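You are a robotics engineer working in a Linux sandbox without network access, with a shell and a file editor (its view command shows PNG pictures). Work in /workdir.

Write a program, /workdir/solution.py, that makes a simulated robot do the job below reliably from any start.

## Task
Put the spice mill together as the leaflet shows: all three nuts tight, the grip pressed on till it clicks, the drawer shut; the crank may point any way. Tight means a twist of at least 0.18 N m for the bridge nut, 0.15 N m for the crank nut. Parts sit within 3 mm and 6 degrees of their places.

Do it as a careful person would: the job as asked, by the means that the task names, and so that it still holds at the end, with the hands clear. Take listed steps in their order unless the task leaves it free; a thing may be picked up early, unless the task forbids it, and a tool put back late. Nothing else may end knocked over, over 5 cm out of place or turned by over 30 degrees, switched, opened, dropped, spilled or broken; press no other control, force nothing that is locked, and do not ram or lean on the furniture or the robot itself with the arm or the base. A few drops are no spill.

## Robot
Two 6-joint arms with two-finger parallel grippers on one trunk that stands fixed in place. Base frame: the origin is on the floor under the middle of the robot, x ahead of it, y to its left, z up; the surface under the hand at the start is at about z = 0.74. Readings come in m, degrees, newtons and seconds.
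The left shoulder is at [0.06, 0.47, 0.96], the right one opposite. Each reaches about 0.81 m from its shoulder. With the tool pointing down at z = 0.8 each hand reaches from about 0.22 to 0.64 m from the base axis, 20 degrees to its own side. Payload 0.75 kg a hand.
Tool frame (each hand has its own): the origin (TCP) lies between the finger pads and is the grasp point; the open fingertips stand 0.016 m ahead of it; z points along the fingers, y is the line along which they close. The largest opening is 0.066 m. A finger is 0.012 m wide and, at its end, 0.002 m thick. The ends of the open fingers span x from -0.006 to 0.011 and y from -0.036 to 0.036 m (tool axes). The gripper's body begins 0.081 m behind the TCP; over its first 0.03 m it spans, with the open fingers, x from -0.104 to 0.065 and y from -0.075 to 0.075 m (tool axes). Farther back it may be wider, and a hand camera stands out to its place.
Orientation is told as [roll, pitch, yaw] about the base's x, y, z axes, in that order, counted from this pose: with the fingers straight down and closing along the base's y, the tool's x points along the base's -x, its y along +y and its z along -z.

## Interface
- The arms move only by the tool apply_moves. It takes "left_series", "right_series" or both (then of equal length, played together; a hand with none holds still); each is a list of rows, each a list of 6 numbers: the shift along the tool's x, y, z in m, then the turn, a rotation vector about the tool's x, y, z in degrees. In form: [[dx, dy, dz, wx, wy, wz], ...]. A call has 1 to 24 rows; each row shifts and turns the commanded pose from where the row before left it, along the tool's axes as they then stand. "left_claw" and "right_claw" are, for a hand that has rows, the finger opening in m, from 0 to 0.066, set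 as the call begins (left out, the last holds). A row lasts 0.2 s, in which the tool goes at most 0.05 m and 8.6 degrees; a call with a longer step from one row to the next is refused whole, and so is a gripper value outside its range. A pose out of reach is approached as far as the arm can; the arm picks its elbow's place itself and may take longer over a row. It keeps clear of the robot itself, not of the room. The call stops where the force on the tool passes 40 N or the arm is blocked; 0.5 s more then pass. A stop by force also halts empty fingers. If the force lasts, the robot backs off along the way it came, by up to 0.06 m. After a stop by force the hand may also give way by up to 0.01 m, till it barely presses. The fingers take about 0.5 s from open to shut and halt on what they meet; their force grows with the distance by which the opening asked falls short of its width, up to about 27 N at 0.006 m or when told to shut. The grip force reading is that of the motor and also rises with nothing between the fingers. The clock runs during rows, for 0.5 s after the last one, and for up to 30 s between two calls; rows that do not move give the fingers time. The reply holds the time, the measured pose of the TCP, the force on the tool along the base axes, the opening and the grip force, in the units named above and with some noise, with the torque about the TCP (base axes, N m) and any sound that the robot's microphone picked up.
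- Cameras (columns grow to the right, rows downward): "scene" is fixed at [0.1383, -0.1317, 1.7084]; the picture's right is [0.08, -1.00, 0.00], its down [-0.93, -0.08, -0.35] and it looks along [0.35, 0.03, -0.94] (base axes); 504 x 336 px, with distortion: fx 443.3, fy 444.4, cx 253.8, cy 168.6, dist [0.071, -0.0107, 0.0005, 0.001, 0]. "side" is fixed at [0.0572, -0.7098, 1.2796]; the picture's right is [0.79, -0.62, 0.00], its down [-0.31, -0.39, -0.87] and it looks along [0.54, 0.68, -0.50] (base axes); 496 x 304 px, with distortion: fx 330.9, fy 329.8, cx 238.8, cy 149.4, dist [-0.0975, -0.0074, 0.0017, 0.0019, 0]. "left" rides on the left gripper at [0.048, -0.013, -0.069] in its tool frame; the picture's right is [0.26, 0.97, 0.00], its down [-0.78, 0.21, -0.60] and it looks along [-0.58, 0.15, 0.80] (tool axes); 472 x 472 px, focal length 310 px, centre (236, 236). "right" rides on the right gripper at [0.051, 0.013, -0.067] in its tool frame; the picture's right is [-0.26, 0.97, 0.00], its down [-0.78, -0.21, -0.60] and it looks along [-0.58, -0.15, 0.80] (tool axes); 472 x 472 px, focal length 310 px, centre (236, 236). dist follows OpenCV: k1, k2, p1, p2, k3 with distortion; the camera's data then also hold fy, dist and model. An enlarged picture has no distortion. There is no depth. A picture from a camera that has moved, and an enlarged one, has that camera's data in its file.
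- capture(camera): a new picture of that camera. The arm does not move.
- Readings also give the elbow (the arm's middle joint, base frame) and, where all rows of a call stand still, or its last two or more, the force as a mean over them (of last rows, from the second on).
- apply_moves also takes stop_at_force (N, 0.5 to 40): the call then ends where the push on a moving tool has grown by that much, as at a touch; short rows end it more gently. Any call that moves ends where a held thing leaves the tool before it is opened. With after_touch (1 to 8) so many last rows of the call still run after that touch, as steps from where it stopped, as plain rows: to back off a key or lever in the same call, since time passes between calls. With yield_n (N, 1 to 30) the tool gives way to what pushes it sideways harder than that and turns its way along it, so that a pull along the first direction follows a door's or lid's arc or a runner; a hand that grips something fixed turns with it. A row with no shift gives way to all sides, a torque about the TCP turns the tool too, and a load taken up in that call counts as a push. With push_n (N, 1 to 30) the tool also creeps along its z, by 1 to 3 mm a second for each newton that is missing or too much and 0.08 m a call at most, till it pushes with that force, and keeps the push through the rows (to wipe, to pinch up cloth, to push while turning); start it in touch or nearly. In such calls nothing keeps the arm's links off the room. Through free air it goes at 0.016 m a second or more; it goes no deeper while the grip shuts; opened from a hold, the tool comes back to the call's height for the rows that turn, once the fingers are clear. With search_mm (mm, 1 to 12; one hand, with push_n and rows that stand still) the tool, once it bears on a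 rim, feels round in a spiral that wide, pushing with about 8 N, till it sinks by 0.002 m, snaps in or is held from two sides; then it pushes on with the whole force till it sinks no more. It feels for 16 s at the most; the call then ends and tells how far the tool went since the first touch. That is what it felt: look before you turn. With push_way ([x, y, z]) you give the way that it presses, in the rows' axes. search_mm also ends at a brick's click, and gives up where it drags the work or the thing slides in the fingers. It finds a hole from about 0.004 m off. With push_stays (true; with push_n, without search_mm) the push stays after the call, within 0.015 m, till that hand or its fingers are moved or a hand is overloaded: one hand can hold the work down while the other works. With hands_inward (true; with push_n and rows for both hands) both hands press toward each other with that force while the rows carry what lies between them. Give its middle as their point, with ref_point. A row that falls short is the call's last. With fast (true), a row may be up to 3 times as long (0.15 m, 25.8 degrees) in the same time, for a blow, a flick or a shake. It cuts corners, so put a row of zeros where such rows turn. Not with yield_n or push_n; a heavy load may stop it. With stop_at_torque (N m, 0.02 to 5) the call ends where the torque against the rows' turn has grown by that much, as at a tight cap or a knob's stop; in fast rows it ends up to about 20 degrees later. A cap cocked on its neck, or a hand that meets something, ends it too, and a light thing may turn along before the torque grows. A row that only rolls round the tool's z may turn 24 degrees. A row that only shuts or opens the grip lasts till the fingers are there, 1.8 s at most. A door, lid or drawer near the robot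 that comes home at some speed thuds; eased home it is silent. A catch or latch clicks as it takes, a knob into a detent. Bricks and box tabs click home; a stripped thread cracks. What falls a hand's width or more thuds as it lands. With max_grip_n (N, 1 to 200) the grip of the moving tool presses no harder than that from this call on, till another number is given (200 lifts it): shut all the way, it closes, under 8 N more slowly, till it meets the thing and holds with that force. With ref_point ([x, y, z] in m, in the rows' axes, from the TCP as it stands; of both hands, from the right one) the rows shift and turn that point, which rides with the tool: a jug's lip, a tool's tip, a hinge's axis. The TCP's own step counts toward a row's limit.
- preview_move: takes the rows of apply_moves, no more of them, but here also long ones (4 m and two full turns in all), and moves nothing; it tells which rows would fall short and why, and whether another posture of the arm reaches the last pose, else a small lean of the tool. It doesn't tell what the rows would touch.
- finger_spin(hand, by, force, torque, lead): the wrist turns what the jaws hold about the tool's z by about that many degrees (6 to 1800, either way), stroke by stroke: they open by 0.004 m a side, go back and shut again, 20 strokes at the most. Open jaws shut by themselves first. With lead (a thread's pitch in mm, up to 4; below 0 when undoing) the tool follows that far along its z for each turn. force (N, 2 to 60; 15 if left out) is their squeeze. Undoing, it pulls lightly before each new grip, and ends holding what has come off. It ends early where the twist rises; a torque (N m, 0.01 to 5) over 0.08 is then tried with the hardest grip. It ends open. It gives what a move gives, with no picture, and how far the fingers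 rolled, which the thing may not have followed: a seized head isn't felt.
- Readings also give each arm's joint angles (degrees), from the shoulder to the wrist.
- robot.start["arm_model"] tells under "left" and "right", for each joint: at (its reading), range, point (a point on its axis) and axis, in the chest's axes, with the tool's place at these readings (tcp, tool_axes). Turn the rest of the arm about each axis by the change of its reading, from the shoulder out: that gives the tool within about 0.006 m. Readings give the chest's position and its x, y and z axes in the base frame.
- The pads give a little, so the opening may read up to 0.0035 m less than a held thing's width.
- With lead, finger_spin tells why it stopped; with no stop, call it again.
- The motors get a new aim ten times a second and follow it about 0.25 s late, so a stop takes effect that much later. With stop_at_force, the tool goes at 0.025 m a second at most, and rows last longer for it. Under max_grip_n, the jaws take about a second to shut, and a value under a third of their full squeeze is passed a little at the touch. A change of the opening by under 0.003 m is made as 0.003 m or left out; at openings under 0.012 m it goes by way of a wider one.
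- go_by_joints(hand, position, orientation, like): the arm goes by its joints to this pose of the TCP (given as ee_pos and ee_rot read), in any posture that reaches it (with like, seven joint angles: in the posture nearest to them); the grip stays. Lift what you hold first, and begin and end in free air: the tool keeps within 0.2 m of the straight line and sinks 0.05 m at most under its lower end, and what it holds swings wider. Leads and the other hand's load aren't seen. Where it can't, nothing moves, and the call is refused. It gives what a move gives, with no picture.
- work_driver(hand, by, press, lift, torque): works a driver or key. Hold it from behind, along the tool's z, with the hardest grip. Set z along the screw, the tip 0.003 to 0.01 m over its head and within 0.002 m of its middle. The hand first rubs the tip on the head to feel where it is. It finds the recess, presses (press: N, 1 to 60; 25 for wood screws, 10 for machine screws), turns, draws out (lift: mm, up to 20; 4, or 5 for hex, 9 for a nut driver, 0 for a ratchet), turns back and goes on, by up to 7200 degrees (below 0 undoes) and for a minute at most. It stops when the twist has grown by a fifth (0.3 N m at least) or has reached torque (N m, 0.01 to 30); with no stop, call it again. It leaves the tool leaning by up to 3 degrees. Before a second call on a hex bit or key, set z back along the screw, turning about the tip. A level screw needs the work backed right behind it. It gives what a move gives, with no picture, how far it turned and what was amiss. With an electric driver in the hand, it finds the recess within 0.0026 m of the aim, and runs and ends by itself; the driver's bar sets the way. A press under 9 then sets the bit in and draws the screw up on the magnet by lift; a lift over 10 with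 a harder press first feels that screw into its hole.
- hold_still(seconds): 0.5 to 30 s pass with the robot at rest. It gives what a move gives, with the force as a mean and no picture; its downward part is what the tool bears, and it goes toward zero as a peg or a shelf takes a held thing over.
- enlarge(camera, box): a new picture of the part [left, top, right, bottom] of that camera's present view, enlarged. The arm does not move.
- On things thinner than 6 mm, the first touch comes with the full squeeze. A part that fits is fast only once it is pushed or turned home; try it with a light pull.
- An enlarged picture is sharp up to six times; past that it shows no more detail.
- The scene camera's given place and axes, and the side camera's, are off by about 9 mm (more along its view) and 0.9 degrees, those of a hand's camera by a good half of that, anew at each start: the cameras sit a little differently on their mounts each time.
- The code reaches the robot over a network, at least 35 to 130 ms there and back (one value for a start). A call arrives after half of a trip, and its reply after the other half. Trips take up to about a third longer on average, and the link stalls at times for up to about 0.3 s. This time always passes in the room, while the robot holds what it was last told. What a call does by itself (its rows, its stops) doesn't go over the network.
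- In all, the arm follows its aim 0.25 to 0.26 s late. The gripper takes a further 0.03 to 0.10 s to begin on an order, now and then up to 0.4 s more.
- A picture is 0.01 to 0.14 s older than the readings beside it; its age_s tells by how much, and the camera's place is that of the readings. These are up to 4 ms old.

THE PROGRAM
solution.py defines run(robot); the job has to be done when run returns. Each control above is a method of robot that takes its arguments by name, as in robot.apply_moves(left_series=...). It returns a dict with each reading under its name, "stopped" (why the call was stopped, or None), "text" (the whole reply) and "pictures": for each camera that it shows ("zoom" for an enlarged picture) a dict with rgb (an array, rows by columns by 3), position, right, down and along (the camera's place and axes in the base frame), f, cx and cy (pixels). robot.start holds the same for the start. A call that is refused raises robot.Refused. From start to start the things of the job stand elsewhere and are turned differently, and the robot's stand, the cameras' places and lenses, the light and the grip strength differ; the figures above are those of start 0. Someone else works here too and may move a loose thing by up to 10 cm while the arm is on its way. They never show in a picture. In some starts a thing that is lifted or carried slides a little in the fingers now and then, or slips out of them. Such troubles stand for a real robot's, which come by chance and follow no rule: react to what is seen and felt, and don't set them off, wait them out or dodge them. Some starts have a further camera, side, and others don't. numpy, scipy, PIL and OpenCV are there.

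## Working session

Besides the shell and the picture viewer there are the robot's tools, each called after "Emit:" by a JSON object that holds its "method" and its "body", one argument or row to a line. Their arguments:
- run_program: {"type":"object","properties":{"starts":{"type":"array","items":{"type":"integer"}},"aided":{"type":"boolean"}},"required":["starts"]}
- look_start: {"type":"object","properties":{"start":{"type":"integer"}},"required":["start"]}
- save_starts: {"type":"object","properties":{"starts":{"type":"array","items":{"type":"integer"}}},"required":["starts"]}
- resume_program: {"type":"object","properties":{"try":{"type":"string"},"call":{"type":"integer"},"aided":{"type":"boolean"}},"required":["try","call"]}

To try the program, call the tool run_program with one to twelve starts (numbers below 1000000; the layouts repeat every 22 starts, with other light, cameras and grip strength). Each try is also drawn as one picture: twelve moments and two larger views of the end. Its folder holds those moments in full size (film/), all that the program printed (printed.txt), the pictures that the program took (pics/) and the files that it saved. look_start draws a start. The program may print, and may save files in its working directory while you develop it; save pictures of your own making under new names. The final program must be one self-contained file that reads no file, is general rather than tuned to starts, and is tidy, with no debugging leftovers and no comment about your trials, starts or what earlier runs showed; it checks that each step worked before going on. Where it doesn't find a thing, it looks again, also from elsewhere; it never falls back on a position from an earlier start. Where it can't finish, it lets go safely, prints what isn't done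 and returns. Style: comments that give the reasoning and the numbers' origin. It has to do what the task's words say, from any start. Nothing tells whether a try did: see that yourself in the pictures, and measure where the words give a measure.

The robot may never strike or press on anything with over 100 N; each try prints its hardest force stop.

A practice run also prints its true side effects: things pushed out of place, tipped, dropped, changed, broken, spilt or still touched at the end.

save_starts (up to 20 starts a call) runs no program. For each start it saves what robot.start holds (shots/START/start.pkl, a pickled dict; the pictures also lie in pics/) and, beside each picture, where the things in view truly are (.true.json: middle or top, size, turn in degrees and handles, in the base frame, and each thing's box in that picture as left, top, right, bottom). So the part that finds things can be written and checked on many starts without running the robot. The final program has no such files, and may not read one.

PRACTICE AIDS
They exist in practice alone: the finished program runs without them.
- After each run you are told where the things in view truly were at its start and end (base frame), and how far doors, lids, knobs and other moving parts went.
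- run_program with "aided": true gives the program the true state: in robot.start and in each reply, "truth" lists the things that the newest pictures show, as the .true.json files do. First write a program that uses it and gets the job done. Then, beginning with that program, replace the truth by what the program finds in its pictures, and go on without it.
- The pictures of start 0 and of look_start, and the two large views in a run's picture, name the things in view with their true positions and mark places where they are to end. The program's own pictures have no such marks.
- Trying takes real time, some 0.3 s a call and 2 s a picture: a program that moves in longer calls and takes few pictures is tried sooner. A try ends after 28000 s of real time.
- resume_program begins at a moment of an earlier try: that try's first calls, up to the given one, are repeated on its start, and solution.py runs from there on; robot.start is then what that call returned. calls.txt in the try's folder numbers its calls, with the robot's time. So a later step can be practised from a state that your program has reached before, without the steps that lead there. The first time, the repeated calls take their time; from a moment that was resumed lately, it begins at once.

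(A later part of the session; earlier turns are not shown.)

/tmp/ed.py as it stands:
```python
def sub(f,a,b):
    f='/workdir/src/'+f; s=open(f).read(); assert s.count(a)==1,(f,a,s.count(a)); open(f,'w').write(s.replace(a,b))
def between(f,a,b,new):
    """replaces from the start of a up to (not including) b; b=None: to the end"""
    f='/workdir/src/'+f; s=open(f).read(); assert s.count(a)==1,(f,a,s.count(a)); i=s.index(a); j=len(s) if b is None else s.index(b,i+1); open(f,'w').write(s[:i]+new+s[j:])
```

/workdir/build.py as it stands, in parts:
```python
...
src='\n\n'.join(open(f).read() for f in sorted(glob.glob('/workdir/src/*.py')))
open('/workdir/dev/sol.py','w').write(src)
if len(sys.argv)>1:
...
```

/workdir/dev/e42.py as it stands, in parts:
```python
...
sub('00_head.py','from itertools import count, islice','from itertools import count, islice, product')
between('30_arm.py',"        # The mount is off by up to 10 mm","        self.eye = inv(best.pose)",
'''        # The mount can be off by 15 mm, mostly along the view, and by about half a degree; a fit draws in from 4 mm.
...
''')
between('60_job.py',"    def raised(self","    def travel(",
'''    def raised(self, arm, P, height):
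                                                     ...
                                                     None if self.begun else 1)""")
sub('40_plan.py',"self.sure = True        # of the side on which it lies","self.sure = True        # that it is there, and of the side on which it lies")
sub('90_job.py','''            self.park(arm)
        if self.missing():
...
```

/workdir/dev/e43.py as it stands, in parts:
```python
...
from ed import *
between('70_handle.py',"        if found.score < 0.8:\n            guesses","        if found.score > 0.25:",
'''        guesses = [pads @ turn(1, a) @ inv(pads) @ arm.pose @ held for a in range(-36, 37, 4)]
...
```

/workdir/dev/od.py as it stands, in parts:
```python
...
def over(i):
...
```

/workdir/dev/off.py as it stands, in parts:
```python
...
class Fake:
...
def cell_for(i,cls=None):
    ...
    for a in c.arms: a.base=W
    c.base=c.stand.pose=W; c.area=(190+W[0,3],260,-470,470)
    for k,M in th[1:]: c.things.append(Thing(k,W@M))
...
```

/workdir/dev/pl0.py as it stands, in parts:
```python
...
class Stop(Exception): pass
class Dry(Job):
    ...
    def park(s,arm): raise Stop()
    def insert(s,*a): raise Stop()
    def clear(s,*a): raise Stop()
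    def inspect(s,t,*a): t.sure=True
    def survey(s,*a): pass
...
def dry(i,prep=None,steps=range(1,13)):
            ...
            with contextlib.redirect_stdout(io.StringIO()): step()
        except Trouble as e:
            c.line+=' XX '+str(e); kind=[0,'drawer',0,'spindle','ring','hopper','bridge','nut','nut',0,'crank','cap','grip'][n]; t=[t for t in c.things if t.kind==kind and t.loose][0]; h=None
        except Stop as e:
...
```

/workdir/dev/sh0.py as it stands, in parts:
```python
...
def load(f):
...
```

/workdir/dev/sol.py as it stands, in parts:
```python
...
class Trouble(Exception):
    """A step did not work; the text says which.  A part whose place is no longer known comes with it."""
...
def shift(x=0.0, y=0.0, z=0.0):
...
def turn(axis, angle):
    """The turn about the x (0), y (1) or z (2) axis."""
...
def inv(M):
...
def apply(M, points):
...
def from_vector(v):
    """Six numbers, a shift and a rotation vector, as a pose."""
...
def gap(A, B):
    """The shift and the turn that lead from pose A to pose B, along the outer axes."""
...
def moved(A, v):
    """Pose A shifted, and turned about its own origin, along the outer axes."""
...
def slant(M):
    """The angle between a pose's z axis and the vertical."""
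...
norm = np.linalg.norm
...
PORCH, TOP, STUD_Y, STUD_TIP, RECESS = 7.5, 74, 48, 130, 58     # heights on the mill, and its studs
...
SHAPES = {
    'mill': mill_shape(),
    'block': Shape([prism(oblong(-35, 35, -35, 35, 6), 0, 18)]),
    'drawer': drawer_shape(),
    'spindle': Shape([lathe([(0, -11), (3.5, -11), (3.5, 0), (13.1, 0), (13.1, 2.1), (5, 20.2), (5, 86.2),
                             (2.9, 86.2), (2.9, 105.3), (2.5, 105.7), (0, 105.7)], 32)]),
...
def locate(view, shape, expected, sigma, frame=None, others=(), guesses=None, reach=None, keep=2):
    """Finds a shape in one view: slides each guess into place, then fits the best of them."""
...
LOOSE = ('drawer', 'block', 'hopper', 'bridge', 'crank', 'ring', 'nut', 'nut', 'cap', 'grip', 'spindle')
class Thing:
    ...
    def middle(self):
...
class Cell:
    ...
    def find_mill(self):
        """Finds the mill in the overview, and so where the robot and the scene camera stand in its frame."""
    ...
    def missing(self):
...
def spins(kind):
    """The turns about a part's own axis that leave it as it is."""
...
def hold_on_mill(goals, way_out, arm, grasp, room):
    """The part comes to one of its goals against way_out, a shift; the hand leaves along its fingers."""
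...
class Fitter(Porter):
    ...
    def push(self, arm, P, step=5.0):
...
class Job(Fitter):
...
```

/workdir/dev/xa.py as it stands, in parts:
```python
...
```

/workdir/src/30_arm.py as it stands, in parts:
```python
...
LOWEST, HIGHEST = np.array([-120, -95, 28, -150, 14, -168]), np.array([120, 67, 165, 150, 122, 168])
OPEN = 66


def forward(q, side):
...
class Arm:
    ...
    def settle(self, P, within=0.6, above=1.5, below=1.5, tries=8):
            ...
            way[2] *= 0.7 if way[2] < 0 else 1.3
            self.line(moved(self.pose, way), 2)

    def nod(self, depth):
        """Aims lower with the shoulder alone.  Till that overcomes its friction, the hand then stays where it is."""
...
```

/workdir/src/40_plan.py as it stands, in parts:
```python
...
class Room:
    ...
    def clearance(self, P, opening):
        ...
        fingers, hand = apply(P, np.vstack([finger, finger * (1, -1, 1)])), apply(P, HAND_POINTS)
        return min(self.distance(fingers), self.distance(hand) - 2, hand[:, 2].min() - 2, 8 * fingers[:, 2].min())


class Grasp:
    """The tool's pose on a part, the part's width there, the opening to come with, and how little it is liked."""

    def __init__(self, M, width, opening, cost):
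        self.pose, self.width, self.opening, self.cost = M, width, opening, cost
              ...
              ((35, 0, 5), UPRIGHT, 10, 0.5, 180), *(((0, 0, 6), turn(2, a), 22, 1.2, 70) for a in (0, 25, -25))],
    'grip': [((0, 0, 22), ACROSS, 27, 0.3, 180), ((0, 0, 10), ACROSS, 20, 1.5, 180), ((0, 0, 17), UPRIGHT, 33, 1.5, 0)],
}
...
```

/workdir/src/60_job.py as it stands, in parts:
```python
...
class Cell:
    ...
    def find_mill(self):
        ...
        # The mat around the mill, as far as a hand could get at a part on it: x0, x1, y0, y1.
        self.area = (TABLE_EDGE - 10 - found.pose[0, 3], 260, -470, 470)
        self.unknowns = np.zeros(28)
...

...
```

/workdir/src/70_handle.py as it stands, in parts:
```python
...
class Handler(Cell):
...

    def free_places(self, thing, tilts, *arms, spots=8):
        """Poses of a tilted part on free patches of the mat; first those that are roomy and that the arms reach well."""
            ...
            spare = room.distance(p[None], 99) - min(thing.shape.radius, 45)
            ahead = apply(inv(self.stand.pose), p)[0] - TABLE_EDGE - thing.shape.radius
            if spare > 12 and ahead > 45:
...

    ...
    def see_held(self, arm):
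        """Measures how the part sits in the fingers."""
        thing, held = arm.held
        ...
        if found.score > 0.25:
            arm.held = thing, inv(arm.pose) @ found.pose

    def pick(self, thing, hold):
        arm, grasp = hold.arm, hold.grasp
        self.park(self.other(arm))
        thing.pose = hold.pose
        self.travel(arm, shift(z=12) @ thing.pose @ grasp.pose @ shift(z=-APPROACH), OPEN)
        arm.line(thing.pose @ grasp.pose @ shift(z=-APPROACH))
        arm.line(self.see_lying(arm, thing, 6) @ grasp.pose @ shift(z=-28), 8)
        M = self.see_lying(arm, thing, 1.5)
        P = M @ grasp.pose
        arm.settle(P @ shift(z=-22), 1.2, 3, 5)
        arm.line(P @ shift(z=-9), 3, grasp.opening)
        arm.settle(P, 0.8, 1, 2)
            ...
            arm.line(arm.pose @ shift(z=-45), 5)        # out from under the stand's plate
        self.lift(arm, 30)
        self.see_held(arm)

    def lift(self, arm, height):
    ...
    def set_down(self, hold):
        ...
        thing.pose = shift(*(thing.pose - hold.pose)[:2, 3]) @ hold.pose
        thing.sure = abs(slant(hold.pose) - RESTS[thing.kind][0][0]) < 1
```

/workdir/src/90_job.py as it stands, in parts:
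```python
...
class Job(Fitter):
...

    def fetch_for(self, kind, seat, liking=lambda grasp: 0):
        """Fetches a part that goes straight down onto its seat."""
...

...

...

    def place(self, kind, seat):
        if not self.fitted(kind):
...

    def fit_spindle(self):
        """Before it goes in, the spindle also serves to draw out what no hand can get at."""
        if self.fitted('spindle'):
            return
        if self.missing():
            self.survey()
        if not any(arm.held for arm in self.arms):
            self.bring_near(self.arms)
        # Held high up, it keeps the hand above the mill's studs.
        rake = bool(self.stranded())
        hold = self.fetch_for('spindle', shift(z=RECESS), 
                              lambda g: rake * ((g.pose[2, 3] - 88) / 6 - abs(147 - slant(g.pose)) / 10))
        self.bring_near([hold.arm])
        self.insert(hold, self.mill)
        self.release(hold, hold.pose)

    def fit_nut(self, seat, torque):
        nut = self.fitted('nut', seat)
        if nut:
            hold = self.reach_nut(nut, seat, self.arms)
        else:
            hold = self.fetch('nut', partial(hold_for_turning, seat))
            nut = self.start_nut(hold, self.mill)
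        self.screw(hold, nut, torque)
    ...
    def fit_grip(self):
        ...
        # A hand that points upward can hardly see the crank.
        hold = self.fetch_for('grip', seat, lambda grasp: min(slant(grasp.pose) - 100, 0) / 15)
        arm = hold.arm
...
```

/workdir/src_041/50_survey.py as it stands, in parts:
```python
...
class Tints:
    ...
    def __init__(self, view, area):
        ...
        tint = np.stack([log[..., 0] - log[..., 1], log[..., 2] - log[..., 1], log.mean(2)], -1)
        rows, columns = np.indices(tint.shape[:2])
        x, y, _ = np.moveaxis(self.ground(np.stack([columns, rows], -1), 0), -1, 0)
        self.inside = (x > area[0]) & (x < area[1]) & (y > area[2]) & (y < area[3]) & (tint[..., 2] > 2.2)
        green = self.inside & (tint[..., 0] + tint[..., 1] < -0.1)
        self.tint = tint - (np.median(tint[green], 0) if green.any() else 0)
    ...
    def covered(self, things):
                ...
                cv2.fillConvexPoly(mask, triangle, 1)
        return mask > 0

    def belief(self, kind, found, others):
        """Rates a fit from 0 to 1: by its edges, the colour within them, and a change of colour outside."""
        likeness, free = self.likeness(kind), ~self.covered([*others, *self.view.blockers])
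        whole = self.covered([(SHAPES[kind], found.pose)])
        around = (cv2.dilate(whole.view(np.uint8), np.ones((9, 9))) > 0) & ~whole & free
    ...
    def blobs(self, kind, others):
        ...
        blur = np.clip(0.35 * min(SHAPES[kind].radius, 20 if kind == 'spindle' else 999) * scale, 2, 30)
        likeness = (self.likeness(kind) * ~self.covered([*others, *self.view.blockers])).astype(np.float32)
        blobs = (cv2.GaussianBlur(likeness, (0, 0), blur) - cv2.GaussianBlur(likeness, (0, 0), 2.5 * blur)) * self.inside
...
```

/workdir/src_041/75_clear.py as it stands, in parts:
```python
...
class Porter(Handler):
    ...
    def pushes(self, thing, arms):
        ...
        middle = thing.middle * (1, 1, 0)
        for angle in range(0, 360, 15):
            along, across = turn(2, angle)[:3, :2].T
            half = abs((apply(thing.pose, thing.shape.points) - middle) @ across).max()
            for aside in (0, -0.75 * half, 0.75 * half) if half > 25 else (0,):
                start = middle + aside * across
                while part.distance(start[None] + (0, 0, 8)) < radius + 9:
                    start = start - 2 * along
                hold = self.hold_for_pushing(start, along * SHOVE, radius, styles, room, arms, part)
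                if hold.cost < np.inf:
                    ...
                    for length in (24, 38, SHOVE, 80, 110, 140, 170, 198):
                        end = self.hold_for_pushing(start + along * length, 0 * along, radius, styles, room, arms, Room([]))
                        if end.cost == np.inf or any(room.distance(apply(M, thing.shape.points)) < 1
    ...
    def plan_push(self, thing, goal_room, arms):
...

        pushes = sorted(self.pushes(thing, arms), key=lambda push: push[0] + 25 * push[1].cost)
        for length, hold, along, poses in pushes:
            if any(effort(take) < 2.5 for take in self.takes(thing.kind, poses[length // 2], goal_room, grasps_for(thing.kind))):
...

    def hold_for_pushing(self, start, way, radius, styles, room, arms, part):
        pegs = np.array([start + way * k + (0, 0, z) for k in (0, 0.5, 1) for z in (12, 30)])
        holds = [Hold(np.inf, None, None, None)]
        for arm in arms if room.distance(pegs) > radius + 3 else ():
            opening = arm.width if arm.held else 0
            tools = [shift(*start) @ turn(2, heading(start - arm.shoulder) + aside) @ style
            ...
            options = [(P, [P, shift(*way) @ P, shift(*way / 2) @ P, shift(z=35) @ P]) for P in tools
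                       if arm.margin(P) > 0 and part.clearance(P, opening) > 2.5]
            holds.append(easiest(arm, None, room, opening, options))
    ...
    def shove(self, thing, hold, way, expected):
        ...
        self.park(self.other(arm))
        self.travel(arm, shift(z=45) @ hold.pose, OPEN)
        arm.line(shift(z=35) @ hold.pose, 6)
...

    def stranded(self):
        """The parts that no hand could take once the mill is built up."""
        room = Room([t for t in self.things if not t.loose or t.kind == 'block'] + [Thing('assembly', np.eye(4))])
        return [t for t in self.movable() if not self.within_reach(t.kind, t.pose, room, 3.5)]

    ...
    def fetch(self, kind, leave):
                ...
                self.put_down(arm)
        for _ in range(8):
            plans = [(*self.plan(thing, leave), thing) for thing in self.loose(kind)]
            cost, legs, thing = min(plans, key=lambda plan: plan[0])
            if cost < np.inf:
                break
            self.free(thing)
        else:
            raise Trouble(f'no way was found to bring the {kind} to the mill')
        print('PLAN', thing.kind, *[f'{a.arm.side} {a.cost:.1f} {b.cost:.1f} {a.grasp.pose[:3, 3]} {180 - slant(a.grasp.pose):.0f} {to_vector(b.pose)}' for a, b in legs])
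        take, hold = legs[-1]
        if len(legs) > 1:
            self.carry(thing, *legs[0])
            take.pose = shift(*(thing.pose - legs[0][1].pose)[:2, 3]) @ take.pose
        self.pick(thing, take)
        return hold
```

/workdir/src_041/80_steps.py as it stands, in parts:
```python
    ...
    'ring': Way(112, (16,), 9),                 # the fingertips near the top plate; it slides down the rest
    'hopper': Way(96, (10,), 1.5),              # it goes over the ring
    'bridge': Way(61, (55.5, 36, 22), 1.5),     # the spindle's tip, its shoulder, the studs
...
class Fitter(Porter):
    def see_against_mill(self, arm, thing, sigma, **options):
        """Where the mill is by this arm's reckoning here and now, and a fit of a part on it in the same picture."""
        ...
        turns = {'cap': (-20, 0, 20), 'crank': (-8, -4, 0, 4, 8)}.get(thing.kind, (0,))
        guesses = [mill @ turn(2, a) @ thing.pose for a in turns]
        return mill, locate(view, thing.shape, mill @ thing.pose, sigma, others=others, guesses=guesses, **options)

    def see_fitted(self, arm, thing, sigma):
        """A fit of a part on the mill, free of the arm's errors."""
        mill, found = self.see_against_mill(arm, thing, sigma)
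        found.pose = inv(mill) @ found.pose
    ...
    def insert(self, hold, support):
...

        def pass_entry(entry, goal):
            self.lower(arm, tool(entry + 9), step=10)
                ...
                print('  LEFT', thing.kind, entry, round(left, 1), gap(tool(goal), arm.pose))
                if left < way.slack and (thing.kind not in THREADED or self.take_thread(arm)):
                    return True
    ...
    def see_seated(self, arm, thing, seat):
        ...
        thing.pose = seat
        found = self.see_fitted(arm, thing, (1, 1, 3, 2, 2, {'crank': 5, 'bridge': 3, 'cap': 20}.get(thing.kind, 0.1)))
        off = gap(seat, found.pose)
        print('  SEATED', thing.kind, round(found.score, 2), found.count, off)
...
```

```bash
cd /workdir; cat > dev/e44.py <<'EOF'
import sys
sys.path.insert(0,'/workdir/dev')
from ed import *
# ---- plate mask
sub('50_survey.py','''        self.inside = (x > area[0]) & (x < area[1]) & (y > area[2]) & (y < area[3]) & (tint[..., 2] > 2.2)
''','''        # The stand's plate, as dark as some parts, hangs over the area's near edge from 40 to 96 mm up.
        self.open = np.all([self.ground(pixels, z)[..., 0] > area[0] - under for z, under in ((0, 25), (40, 0), (96, 0))], 0)
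        self.inside = self.open & (x < area[1]) & (y > area[2]) & (y < area[3]) & (tint[..., 2] > 2.2)
''')
sub('50_survey.py','''        rows, columns = np.indices(tint.shape[:2])
        x, y, _ = np.moveaxis(self.ground(np.stack([columns, rows], -1), 0), -1, 0)
''','''        pixels = np.stack(np.indices(tint.shape[:2])[::-1], -1)
        x, y, _ = np.moveaxis(self.ground(pixels, 0), -1, 0)
''')
sub('50_survey.py','''        return mask > 0

    def belief''','''        return mask > 0

    def free(self, others):
        return self.open & ~self.covered([*others, *self.view.blockers])

    def belief''')
sub('50_survey.py',"likeness, free = self.likeness(kind), ~self.covered([*others, *self.view.blockers])","likeness, free = self.likeness(kind), self.free(others)")
sub('50_survey.py',"likeness = (self.likeness(kind) * ~self.covered([*others, *self.view.blockers])).astype(np.float32)","likeness = (self.likeness(kind) * self.free(others)).astype(np.float32)")
sub('60_job.py',"self.area = (TABLE_EDGE - 10 - found.pose[0, 3], 260, -470, 470)","self.area = (TABLE_EDGE + 8 - found.pose[0, 3], 260, -470, 470)")
# ---- approach opening, gentle settle
sub('30_arm.py','''            self.line(moved(self.pose, way), 2)

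    def nod''','''            if not self.line(moved(self.pose, way), 2, stop_at_force=GENTLY) or norm(self.force) > GENTLY:
                break

    def nod''')
sub('30_arm.py',"OPEN = 66\n","OPEN = 66\nGENTLY = 15         # newtons: well over what the joints' friction reads as\n")
sub('70_handle.py','''        self.travel(arm, shift(z=12) @ thing.pose @ grasp.pose @ shift(z=-APPROACH), OPEN)
        arm.line(thing.pose @ grasp.pose @ shift(z=-APPROACH))
        arm.line(self.see_lying(arm, thing, 6) @ grasp.pose @ shift(z=-28), 8)
''','''        way_in = [thing.pose @ grasp.pose @ shift(z=-back) for back in (APPROACH, 35, 15)]
        self.travel(arm, shift(z=12) @ way_in[0], self.room(thing).widest(way_in, grasp.opening))
        arm.line(way_in[0])
        arm.line(self.see_lying(arm, thing, 6) @ grasp.pose @ shift(z=-28), 8, stop_at_force=GENTLY)
''')
sub('70_handle.py',"arm.line(P @ shift(z=-9), 3, grasp.opening)","arm.line(P @ shift(z=-9), 3, grasp.opening, stop_at_force=GENTLY)")
sub('70_handle.py',"        self.lift(arm, 30)\n        self.see_held(arm)","        self.lift(arm, 30 if norm(M[:2, 3]) > 60 else WAYS[thing.kind].rise)       # off the table, or off the spindle\n        self.see_held(arm)")
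sub('40_plan.py','''8 * fingers[:, 2].min())

''','''8 * fingers[:, 2].min())

    def widest(self, poses, least):
        """The widest opening that leaves the hand room at some poses; the wider it is, the more its camera sees."""
        return next((w for w in range(OPEN, least, -5) if all(self.clearance(P, w) > 8 for P in poses)), least)

''')
sub('75_clear.py',"self.travel(arm, shift(z=45) @ hold.pose, OPEN)","self.travel(arm, shift(z=45) @ hold.pose, self.room().widest([shift(z=28) @ hold.pose], 0))")
# ---- see_held gives its score; set_down notes whether the part's pose is known
sub('70_handle.py','''        """Measures how the part sits in the fingers."""''','''        """Measures how the part sits in the fingers; gives the fit's score."""''')
sub('70_handle.py','''            arm.held = thing, inv(arm.pose) @ found.pose

''','''            arm.held = thing, inv(arm.pose) @ found.pose
        return found.score

''')
sub('70_handle.py','''        self.see_held(arm)
        self.lower(arm, hold.pose @ inv(arm.held[1]), feel=0)''','''        seen = self.see_held(arm) > 0.5
        self.lower(arm, hold.pose @ inv(arm.held[1]), feel=0)''')
sub('70_handle.py',"thing.sure = abs(slant(hold.pose) - RESTS[thing.kind][0][0]) < 1","thing.sure = seen and abs(slant(hold.pose) - RESTS[thing.kind][0][0]) < 1")
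between('75_clear.py',"        for _ in range(8):\n            plans","        print('PLAN'","""        for _ in range(8):
            plans = [(*self.plan(thing, leave), thing) for thing in self.loose(kind)]
            cost, legs, thing = min(plans, key=lambda plan: plan[0])
            if cost == np.inf:
                self.free(thing)
                continue
    """)
s=open('/workdir/src/75_clear.py').read()
i=s.index("        take, hold = legs[-1]\n")
s=s[:i]+'''            take, hold = legs[-1]
            if len(legs) > 1:
                self.carry(thing, *legs[0])
                take.pose = shift(*(thing.pose - legs[0][1].pose)[:2, 3]) @ take.pose
            if thing.sure:
                self.pick(thing, take)
                return hold
        raise Trouble(f'no way was found to bring the {kind} to the mill')
'''
open('/workdir/src/75_clear.py','w').write(s)
# ---- grasps and pushes
sub('40_plan.py',"""    'grip': [((0, 0, 22), ACROSS, 27, 0.3, 180), ((0, 0, 10), ACROSS, 20, 1.5, 180), ((0, 0, 17), UPRIGHT, 33, 1.5, 0)],""",
"""    # The grip's head is nearly a ball; taken askew, it turns between the closing jaws.
    'grip': [((0, 0, 22), ACROSS, 27, 0.3, 180), ((0, 0, 10), ACROSS, 20, 1.5, 180), ((0, 0, 17), UPRIGHT, 33, 1.5, 0),
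             *(((0, 0, 21), turn(0, a), 29, 0.3 + a / 35, 180) for a in (20, 40))],""")
sub('75_clear.py',"for aside in (0, -0.75 * half, 0.75 * half) if half > 25 else (0,):\n                start = middle + aside * across",
"for aside in np.array([0, -1, 1]) * half * (0.75 if half > 25 else 0.4):\n                start = middle + aside * across")
sub('75_clear.py','''        for angle in range(0, 360, 15):
            along, across''','''        # A part veers off by up to 25 degrees, and must not go over the table's edge.
        most = 65 if self.ahead(middle) < 70 else 180
        for angle in np.arange(-most, most + 1, 13)[:27]:
            along, across''')
sub('75_clear.py','''        pegs = np.array([start + way * k + (0, 0, z) for k in (0, 0.5, 1) for z in (12, 30)])
        holds = [Hold(np.inf, None, None, None)]
        for arm in arms if room.distance(pegs) > radius + 3 else ():
''','''        def room_for(arm, P):
            if arm.held is None:
                return True
            spine = apply(P @ arm.held[1], [(0, 0, z) for z in (-11, 0, 20, 35, 50, 65)])
            return all(room.distance(spine + move) > 8 and room.distance(spine[1:2] + move) > 16
                       for move in (0 * way, way / 2, way, (0, 0, 25), (0, 0, 50)))

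        holds = [Hold(np.inf, None, None, None)]
        for arm in arms if room.distance(np.array([start + way * k + (0, 0, 8) for k in (0, 0.5, 1)])) > 7 else ():
''')
sub('75_clear.py',"if arm.margin(P) > 0 and part.clearance(P, opening) > 2.5]","if arm.margin(P) > 0 and room_for(arm, P) and part.clearance(P, opening) > 2.5]")
sub('75_clear.py',"def hold_for_pushing(self, start, way, radius, styles","def hold_for_pushing(self, start, way, styles")
sub('75_clear.py',"self.hold_for_pushing(start, along * SHOVE, radius, styles","self.hold_for_pushing(start, along * SHOVE, styles")
sub('75_clear.py',"self.hold_for_pushing(start + along * length, 0 * along, radius, styles","self.hold_for_pushing(start + along * length, 0 * along, styles")
sub('70_handle.py',"ahead = apply(inv(self.stand.pose), p)[0] - TABLE_EDGE - thing.shape.radius","ahead = self.ahead(p) - thing.shape.radius")
sub('70_handle.py','''    def free_places(self''','''    def ahead(self, point):
        """How far a point is from the table's near edge."""
        return apply(inv(self.stand.pose), point)[0] - TABLE_EDGE

    def free_places(self''')
# ---- verification of insertions
sub('80_steps.py',"'hopper': Way(96, (10,), 1.5),              # it goes over the ring","'hopper': Way(96, (10,), 1.5, feel=0),      # it goes over the ring; held by its thin wall, it would swing too")
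sub('80_steps.py',"if left < way.slack and (thing.kind not in THREADED or self.take_thread(arm)):","if left < way.slack and (self.take_thread(arm) if thing.kind in THREADED else followed(goal)):")
sub('80_steps.py','''        def pass_entry(entry, goal):''','''        def followed(goal):
            """Whether the part went down with the hand, rather than turning or sliding in the fingers."""
            self.see_held(arm)
            off = gap(self.seen @ shift(z=goal) @ hold.pose, arm.pose @ arm.held[1])
            print('  FOLLOWED', off)
            return off[2] < way.slack + 2 and norm(off[3:5]) < 7

        def pass_entry(entry, goal):''')
sub('80_steps.py',"def see_against_mill(self, arm, thing, sigma, **options):","def see_against_mill(self, arm, thing, sigma, tilts=(), **options):")
sub('80_steps.py','''        guesses = [mill @ turn(2, a) @ thing.pose for a in turns]
''','''        guesses = [mill @ turn(2, a) @ thing.pose for a in turns]
        guesses += [mill @ shift(*thing.pose[:3, 3] + (0, 0, tilt / 2)) @ turn(2, a) @ turn(1, tilt) @ turn(2, -a)
                    @ pose(thing.pose[:3, :3]) for tilt in tilts for a in range(0, 360, 30)]
''')
sub('80_steps.py','''    def see_fitted(self, arm, thing, sigma):
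        """A fit of a part on the mill, free of the arm's errors."""
        mill, found = self.see_against_mill(arm, thing, sigma)''','''    def see_fitted(self, arm, thing, sigma, **options):
        """A fit of a part on the mill, free of the arm's errors."""
        mill, found = self.see_against_mill(arm, thing, sigma, **options)''')
sub('80_steps.py','''        found = self.see_fitted(arm, thing, (1, 1, 3, 2, 2, {'crank': 5, 'bridge': 3, 'cap': 20}.get(thing.kind, 0.1)))
''','''        spin = {'crank': 5, 'bridge': 3, 'cap': 20}.get(thing.kind, 0.1)
        found = self.see_fitted(arm, thing, (1, 1, 3, 2, 2, spin))
        if found.score < 0.5:
            found = self.see_fitted(arm, thing, (6, 6, 6, 12, 12, spin), tilts=(7, 14, 21), reach=10, keep=6)
''')
EOF
python dev/e44.py; ./build.py dev/xa.py; sed -n '/    def fetch/,$p' src/75_clear.py | tail -22; cat > dev/a2.py <<'EOF'
from sh0 import *
import glob
for f in ['/workdir/runs/042_start32/v0403_hopper.pkl',sorted(glob.glob('/workdir/runs/037_start4/v*_hopper.pkl'))[-1]]:
    d,v=load(f); oth=[(SHAPES[k],M) for k,M in d['others']]; E=d['expected']
    g=[E]+[shift(*E[:3,3]+(0,0,t/2))@turn(2,a)@turn(1,t)@turn(2,-a)@pose(E[:3,:3]) for t in (7,14,21) for a in range(0,360,30)]
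    r=locate(v,SHAPES['hopper'],E,(6,6,6,12,12,.1),others=oth,guesses=g,reach=10,keep=6)
    print(f,r.score,r.count,gap(E,r.pose))
EOF
cd dev; python a2.py
```

```text
                # After a failure the same grasp gets one more try; more for the spindle, which can't stand on the table.
                if thing.kind == kind and old.failures < (4 if kind == 'spindle' else 1):
                    hold = leave(arm, old.grasp, self.room(thing))
                    old.failures += 1
                    if hold.cost < np.inf:
                        return hold
                self.put_down(arm)
        for _ in range(8):
            plans = [(*self.plan(thing, leave), thing) for thing in self.loose(kind)]
            cost, legs, thing = min(plans, key=lambda plan: plan[0])
            if cost == np.inf:
                self.free(thing)
                continue
            print('PLAN', thing.kind, *[f'{a.arm.side} {a.cost:.1f} {b.cost:.1f} {a.grasp.pose[:3, 3]} {180 - slant(a.grasp.pose):.0f} {to_vector(b.pose)}' for a, b in legs])
            take, hold = legs[-1]
            if len(legs) > 1:
                self.carry(thing, *legs[0])
                take.pose = shift(*(thing.pose - legs[0][1].pose)[:2, 3]) @ take.pose
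            if thing.sure:
                self.pick(thing, take)
                return hold
        raise Trouble(f'no way was found to bring the {kind} to the mill')
/workdir/runs/042_start32/v0403_hopper.pkl 0.7183506488800049 242 [ -3.2   1.8   6.9  -8.  -12.2   0. ]
/workdir/runs/037_start4/v0430_hopper.pkl 0.7979223728179932 231 [ -2.1   0.8   5.7  -6.1 -11.1  -0. ]
```

```bash
cd /workdir; cat > dev/e45.py <<'EOF'
import sys
sys.path.insert(0,'/workdir/dev')
from ed import *
sub('75_clear.py','''        most = 65 if self.ahead(middle) < 70 else 180
        for angle in np.arange(-most, most + 1, 13)[:27]:''','''        for angle in range(-60, 61, 15) if self.ahead(middle) < 70 else range(0, 360, 15):''')
EOF
python dev/e45.py; ./build.py dev/xa.py; cd dev; sed -i 's/c.area=(190+W/c.area=(208+W/' off.py; cat > mc.py <<'EOF'
from pl0 import *
import pl0
def shove(s,t,hold,way,exp):
    r=s.rng; s.line+=f' PUSH {t.kind}{hold.arm.side[0].upper()}{"s" if hold.arm.held else ""}{180-slant(hold.pose):.0f}:{hold.cost:.1f}({t.middle[0]:.0f},{t.middle[1]:.0f})'
    d=apply(exp,t.shape.middle)-t.middle; m=t.middle
    for _ in range(20):
        e=apply(turn(2,r.normal()*12),d)*r.uniform(0.7,1.05)-d; c=apply(exp,t.shape.middle)
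        M=shift(*c+e*(1,1,0))@turn(2,r.normal()*10)@shift(*-c)@exp
        if s.room(t,*[a.held[0] for a in s.arms if a.held]).distance(apply(M,t.shape.points))>0: break
    else: M=exp
    t.pose=M; s.line+=f'>({t.middle[0]:.0f},{t.middle[1]:.0f})'
Dry.shove=shove
def trial(a):
    i,seed,move=a
    def prep(c):
        c.rng=r=np.random.default_rng(seed*100+i); c.line+=f's{seed} '
        for arm in c.arms:
            arm.offsets=r.normal(size=6)*(0.8,.3,.3,2.8,1.2,2); arm.tool=from_vector(np.r_[r.normal(size=3)+(3,0,-1),0,0,0])
        W=shift(*r.normal(size=2)*2,0)@c.base
        for arm in c.arms: arm.base=W
        c.stand.pose=W
        for t in c.things:
            if t.kind not in('mill','stand','spindle','block'):
                m=t.middle; t.pose=shift(*m+np.r_[r.normal(size=2)*1.2,0])@turn(2,r.normal()*1.5)@shift(*-m)@t.pose
        if move:
            t=r.choice(c.movable())
            for _ in range(100):
                M=shift(*apply(turn(2,r.uniform(0,360)),(r.uniform(50,100),0,0)))@t.pose; P=apply(M,t.shape.points)
                if c.room(t).distance(P)>8 and min(c.ahead(p) for p in P[::5])>5 and apply(M,t.shape.middle)[0]<130: t.pose=M; c.line+=f'MOVED {t.kind}({t.middle[0]:.0f},{t.middle[1]:.0f}) '; break
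    dry(i,prep)
if __name__=='__main__':
    from multiprocessing import Pool
    seeds=eval(sys.argv[1]); move=int(sys.argv[2]); L=list(map(int,sys.argv[3:])) or range(20)
    Pool(2).map(trial,[(i,s,move) for s in seeds for i in L],1)
EOF
time timeout 570 python mc.py "range(3)" 0 1 6 10 12 14 4 > /tmp/mc.txt 2>&1; cut -c1-420 /tmp/mc.txt | sed -E 's/ (dra|spi|rin|hop|nut|cra|cap):[LR][0-9]+:[0-9.]+,-?[0-9.]+(\/[0-9]+)?(@-?[0-9]+)?\|//g'
```

```text
 6 s0  PUSH bridgeR25:1.0(-204,-167)>(-203,-155) bri:R45:0.7,1.3| cap:R10:0.1>(-140,-25) gri:L108:1.0>(35,275) gri:L40:0.2,0.2| 44s
 1 s0  PUSH bridgeR40:1.0(-251,-157)>(-248,-135) spi:L30:0.3,0.4 PUSH gripLs42:0.4(75,-16)>(76,-45) PUSH gripLs42:0.5(76,-45)>(88,-82)| bri:R45:0.9,1.3| cra:R24:1.3>(-190,0) gri:R107:1.3>(-90,-200) gri:R40:0.3,0.0| 45s
10 s0  rin:R20:0.0>(-240,50) dra:L20:0.4>(-165,0) PUSH bridgeR25:0.2(76,-212)>(76,-205) bri:R45:1.0,1.5| cap:R20:0.6>(-265,25) gri:R70:0.3,0.6| 20s
12 s0  dra:L20:0.4>(-40,325) spi:L30:0.3,0.5 PUSH gripLs66:2.6(98,-9)>(110,6) PUSH gripLs66:2.3(110,6)>(85,35) PUSH gripLs54:0.6(85,35)>(81,68)| bri:L30:0.2,1.6| nut:R20:0.0>(-215,-25) cap:R30:1.0>(-215,-25) gri:L24:2.6>(-215,-25) gri:L40:0.4,0.1| 55s
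14 s0  spi:L30:0.3,0.4 PUSH gripLs42:0.3(143,-69)>(126,-98)| bri:R45:1.1,1.7| nut:R10:0.0>(-165,-100) cap:R20:0.5>(-165,-75) gri:R113:1.3>(-40,-325) gri:R40:0.3,0.0| 42s
 4 s0  PUSH bridgeR25:0.2(51,-180)>(48,-176) bri:R52:1.9,2.2| nut:R20:0.0>(-265,25) gri:R50:0.4,0.3| 19s
 1 s1  PUSH bridgeR50:1.0(-251,-161)>(-254,-130) spi:L30:0.2,0.4 PUSH gripLs42:0.5(75,-19)>(79,-47) PUSH gripLs42:0.6(79,-47)>(76,-74) PUSH gripLs42:1.8(76,-74)>(75,-95)| bri:R52:1.6,0.7| cra:R24:1.2>(-190,0) gri:R100:1.6,1.9| 50s
 6 s1  PUSH bridgeR25:1.1(-203,-168)>(-198,-160) bri:R30:0.6,1.1| cap:R10:0.1>(-140,-25) gri:L108:1.0>(-15,175) gri:L50:0.1,0.5| 46s
10 s1  rin:R20:0.0>(-215,50) dra:L20:0.3>(-265,150) PUSH bridgeR25:0.2(78,-211)>(75,-204) bri:R52:2.4,2.1| cap:R20:0.5>(-265,25) gri:R70:0.4,0.6| 20s
12 s1  spi:L30:0.3,0.5 PUSH gripLs66:2.8(96,-9)>(111,5) PUSH gripLs66:1.6(111,5)>(82,30) PUSH gripLs54:0.9(82,30)>(73,62) PUSH gripLs42:0.3(73,62)>(63,96)| bri:L30:0.2,1.6| nut:R20:0.0>(-215,-25) cap:R30:0.9>(-215,-25) gri:L100:1.6,2.2| 57s
14 s1  spi:L30:0.4,0.4 PUSH gripLs42:0.2(142,-70)>(137,-101) PUSH gripLs42:1.0(137,-101)>(147,-128)| bri:R45:1.0,1.8| nut:R20:0.3>(-140,-75) cap:R20:0.5>(-165,-75) gri:R127:1.9>(-140,-200) gri:R40:0.4,0.0| 50s
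 4 s1  PUSH bridgeR25:0.2(55,-178)>(51,-176) bri:R52:2.4,2.1| nut:R20:0.1>(-265,25) gri:R50:0.4,0.3| 18s
 1 s2  PUSH bridgeR40:0.7(-251,-158)>(-241,-131) bri:R48:1.9>(-165,-25) spi:L30:0.3,0.4 PUSH gripLs42:0.4(75,-14)>(74,-55) PUSH gripLs42:1.2(74,-55)>(81,-86) PUSH gripLs42:1.3(81,-86)>(81,-114)| bri:L20:0.0,1.2| gri:R60:1.3,0.6| 44s
 6 s2  PUSH bridgeR25:1.0(-205,-165)>(-203,-153) bri:R45:0.9,1.3| cap:R10:0.1>(-140,-25) gri:L108:1.2>(35,250) gri:L50:0.2,0.5| 47s
10 s2  rin:R20:0.0>(-240,50) dra:L20:0.4>(-165,0) PUSH bridgeR25:0.4(76,-212)>(73,-209) bri:R45:1.3,1.3| cap:R20:0.6>(-265,25) gri:R70:0.3,0.6| 22s
12 s2  dra:L20:0.4>(-40,325) spi:L30:0.3,0.5 PUSH gripLs66:2.2(97,-10)>(95,-46)| bri:L30:0.2,1.7| nut:R20:0.1>(-215,-25) cap:R30:1.0>(-215,-25) XX no hand can get at the grip| 32s
14 s2  spi:L30:0.4,0.4 PUSH gripLs42:0.3(144,-69)>(127,-94) PUSH gripLs42:0.8(127,-94)>(139,-114)| bri:R45:1.1,1.6| nut:R20:0.3>(-140,-75) cap:R20:0.5>(-165,-75) gri:R120:1.0>(-165,-100) gri:L50:0.6,0.4| 56s
 4 s2  PUSH bridgeR25:0.3(53,-181)>(51,-177) PUSH bridgeR25:0.1(51,-177)>(45,-169) PUSH bridgeR25:0.0(45,-169)>(46,-160) PUSH bridgeR25:0.5(46,-160)>(36,-151) bri:R52:2.2,2.4| nut:R20:0.1>(-265,25) gri:R50:0.4,0.3| 42s
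real	6m1.443s
user	11m45.650s
sys	0m0.170s
```

```bash
cd /workdir; cat > dev/e46.py <<'EOF'
import sys
sys.path.insert(0,'/workdir/dev')
from ed import *
between('90_job.py',"    def fetch_for(","    def place(",'''    def fetch_for(self, kind, seat, dislike=lambda arm, grasp: 0):
        """Fetches a part that goes straight down onto its seat."""
        way = WAYS[kind]

        def leave(arm, grasp, room):
            hold = hold_on_mill([shift(z=way.depth) @ seat @ turn(2, a) for a in spins(kind)],
                                (0, 0, way.rise - way.depth), arm, grasp, room)
            hold.cost += dislike(arm, grasp)
            return hold

        hold = self.fetch(kind, leave)
        hold.pose = shift(z=-way.depth) @ hold.pose
        return hold

''')
between('90_job.py',"    def fit_spindle(","    def fit_nut(",'''    def fit_spindle(self):
        """Before it goes in for good, the spindle serves to draw out what no hand can get at, in either hand."""
        def dislike(arm, grasp):
            # Held high up, it keeps the hand above the mill's studs.
            return np.inf if arm in used else rake * ((88 - grasp.pose[2, 3]) / 6 + abs(147 - slant(grasp.pose)) / 10)

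        if self.fitted('spindle'):
            return
        if self.missing():
            self.survey()
        if not any(arm.held for arm in self.arms):
            self.bring_near(self.arms)
        used, rake = [], bool(self.stranded())
        while not used or (len(used) < 2 and self.stranded(np.inf)):
            if used:
                self.fitted('spindle').loose = True
            hold = self.fetch_for('spindle', shift(z=RECESS), dislike)
            used.append(hold.arm)
            self.bring_near([hold.arm])
            self.insert(hold, self.mill)
            self.release(hold, hold.pose)

''')
sub('90_job.py',"lambda grasp: min(slant(grasp.pose) - 100, 0) / 15","lambda arm, grasp: max(100 - slant(grasp.pose), 0) / 15")
sub('75_clear.py','''    def stranded(self):
        """The parts that no hand could take once the mill is built up."""''','''    def stranded(self, limit=3.5):
        """The parts that no hand could take with less effort than limit, once the mill is built up."""''')
sub('75_clear.py',"t.pose, room, 3.5)]","t.pose, room, limit)]")
sub('75_clear.py','''        pushes = sorted(self.pushes(thing, arms), key=lambda push: push[0] + 25 * push[1].cost)
''','''        def trouble(push):
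            # What is drawn toward the shoulder stays within reach, wherever it veers.
            length, hold, along, _ = push
            outward = thing.middle - hold.arm.shoulder
            return length + 25 * hold.cost + max(norm(outward[:2]) - 560, 0) * along @ outward / norm(outward) / 2

        pushes = sorted(self.pushes(thing, arms), key=trouble)
''')
EOF
python dev/e46.py; ./build.py dev/xa.py; cd dev; python - <<'EOF'
s=open('pl0.py').read()
s=s.replace("    def insert(s,*a): raise Stop()\n","""    def insert(s,h,*a):
        if h.arm.held[0].kind!='spindle': raise Stop()
    def release(s,h,seat): t=h.arm.held[0]; t.pose=seat; t.loose=False; h.arm.held=None
""")
s=s.replace("step()\n        except Trouble","step()\n            if n==3: c.line+='|'; continue\n        except Trouble")
open('pl0.py','w').write(s)
EOF
time timeout 570 python mc.py "range(2,12)" 0 12 > /tmp/mc.txt 2>&1; cut -c1-520 /tmp/mc.txt | sed -E 's/ (dra|rin|hop|nut|cra|cap|bri):[LR][0-9]+:[0-9.]+(,-?[0-9.]+(\/[0-9]+)?(@-?[0-9]+)?\||>\([-0-9,]+\))//g'
```

```text
12 s2  spi:L30:0.3,0.5 PUSH gripLs66:2.2(97,-10)>(95,-46) spi:R38:0.3,0.9 PUSH gripRs62:1.1(95,-46)>(89,-75)| gri:R40:2.3,0.0| 43s
12 s3  spi:L30:0.3,0.5 PUSH gripLs66:2.4(96,-8)>(92,27) PUSH gripLs54:1.1(92,27)>(88,54) PUSH gripLs42:0.3(88,54)>(79,88)| gri:L40:1.0,0.0| 59s
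12 s4  spi:L30:0.3,0.5 PUSH gripLs66:2.4(96,-10)>(105,25) PUSH gripLs42:0.9(105,25)>(109,55)| gri:L35:1.9,0.5| 47s
12 s5  spi:L30:0.3,0.5 PUSH gripLs42:1.2(97,-8)>(117,-38) spi:R38:0.3,1.0 PUSH gripRs62:1.5(117,-38)>(119,-79)| gri:R31:1.7>(-115,-225) gri:R40:0.2,0.0| 48s
12 s6  spi:L30:0.3,0.5 PUSH gripLs42:1.1(99,-10)>(91,-46) spi:R38:0.3,1.0 PUSH gripRs50:0.8(91,-46)>(98,-72)| gri:R26:1.7,0.9| 44s
12 s7  spi:L30:0.3,0.5 PUSH gripLs42:1.0(97,-10)>(81,-41) spi:R38:0.2,0.9 PUSH gripRs62:0.8(81,-41)>(93,-83)| gri:R41:1.2>(-115,-225) gri:R50:0.1,0.4| 43s
12 s9  spi:L30:0.3,0.5 PUSH gripLs42:0.9(98,-12)>(101,-38) PUSH gripLs66:2.5(101,-38)>(95,-64)| gri:R31:2.7>(-115,-225) gri:R40:0.3,0.0| 34s
12 s8  spi:L30:0.3,0.5 PUSH gripLs66:2.6(97,-9)>(111,3) PUSH gripLs66:2.5(111,3)>(87,29) PUSH gripLs54:0.6(87,29)>(95,63)| gri:L26:2.2,0.5| 55s
12 s10  spi:L30:0.3,0.5 PUSH gripLs66:2.2(97,-9)>(109,8) PUSH gripLs66:1.5(109,8)>(127,46)| gri:L24:2.1>(-215,-25) gri:L40:0.4,0.0| 45s
12 s11  spi:L30:0.3,0.5 PUSH gripLs66:2.8(95,-10)>(110,10) PUSH gripLs66:2.3(110,10)>(111,41) PUSH gripLs42:0.5(111,41)>(116,57)| gri:L35:2.2,0.5| 56s
real	4m6.026s
user	7m53.273s
sys	0m0.099s
```

```bash
cd /workdir/dev; cat > det1.py <<'EOF'
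from off import *
import sol,io,contextlib
def one(i):
    p,th=over(i); sol.mosaic=lambda *a:p
    c=Job(Fake(i)); c.park=lambda a:None
    out=io.StringIO()
    with contextlib.redirect_stdout(out): c.find_mill(); c.survey(by_hand=False)
    W=inv(th[0][1]); line=f'{i:2d} '
    for l in out.getvalue().splitlines():
        w=l.split(); 
        if w[0]=='survey' and float(w[2])<0.7: line+=f' {w[1]} {w[2]}'
    for t in c.things:
        if t.kind in LOOSE and t.kind!='block':
            d=min([norm((t.middle-apply(W@M,t.shape.middle))[:2]) for k,M in th if k==t.kind],default=-1)
            if d>7 or d<0: line+=f' WRONG {t.kind} {d:.0f} {t.middle}'
    print(line,'missing',c.missing(),flush=True)
from multiprocessing import Pool
Pool(2).map(one,range(20),1)
EOF
time python det1.py
```

```text
 1  grip 0.02 missing ['grip']
 0  missing []
 3  missing []
 2  bridge 0.67 cap 0.66 missing []
 4  missing []
 5  missing []
 6  crank 0.56 missing []
 7  hopper 0.47 missing []
 9  missing []
 8  crank 0.69 missing []
11  missing []
10  missing []
12  missing []
13  missing []
14  missing []
15  missing []
16  missing []
17  ring 0.66 missing []
18  missing []
19  missing []
real	0m26.850s
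user	0m51.690s
sys	0m0.987s
```

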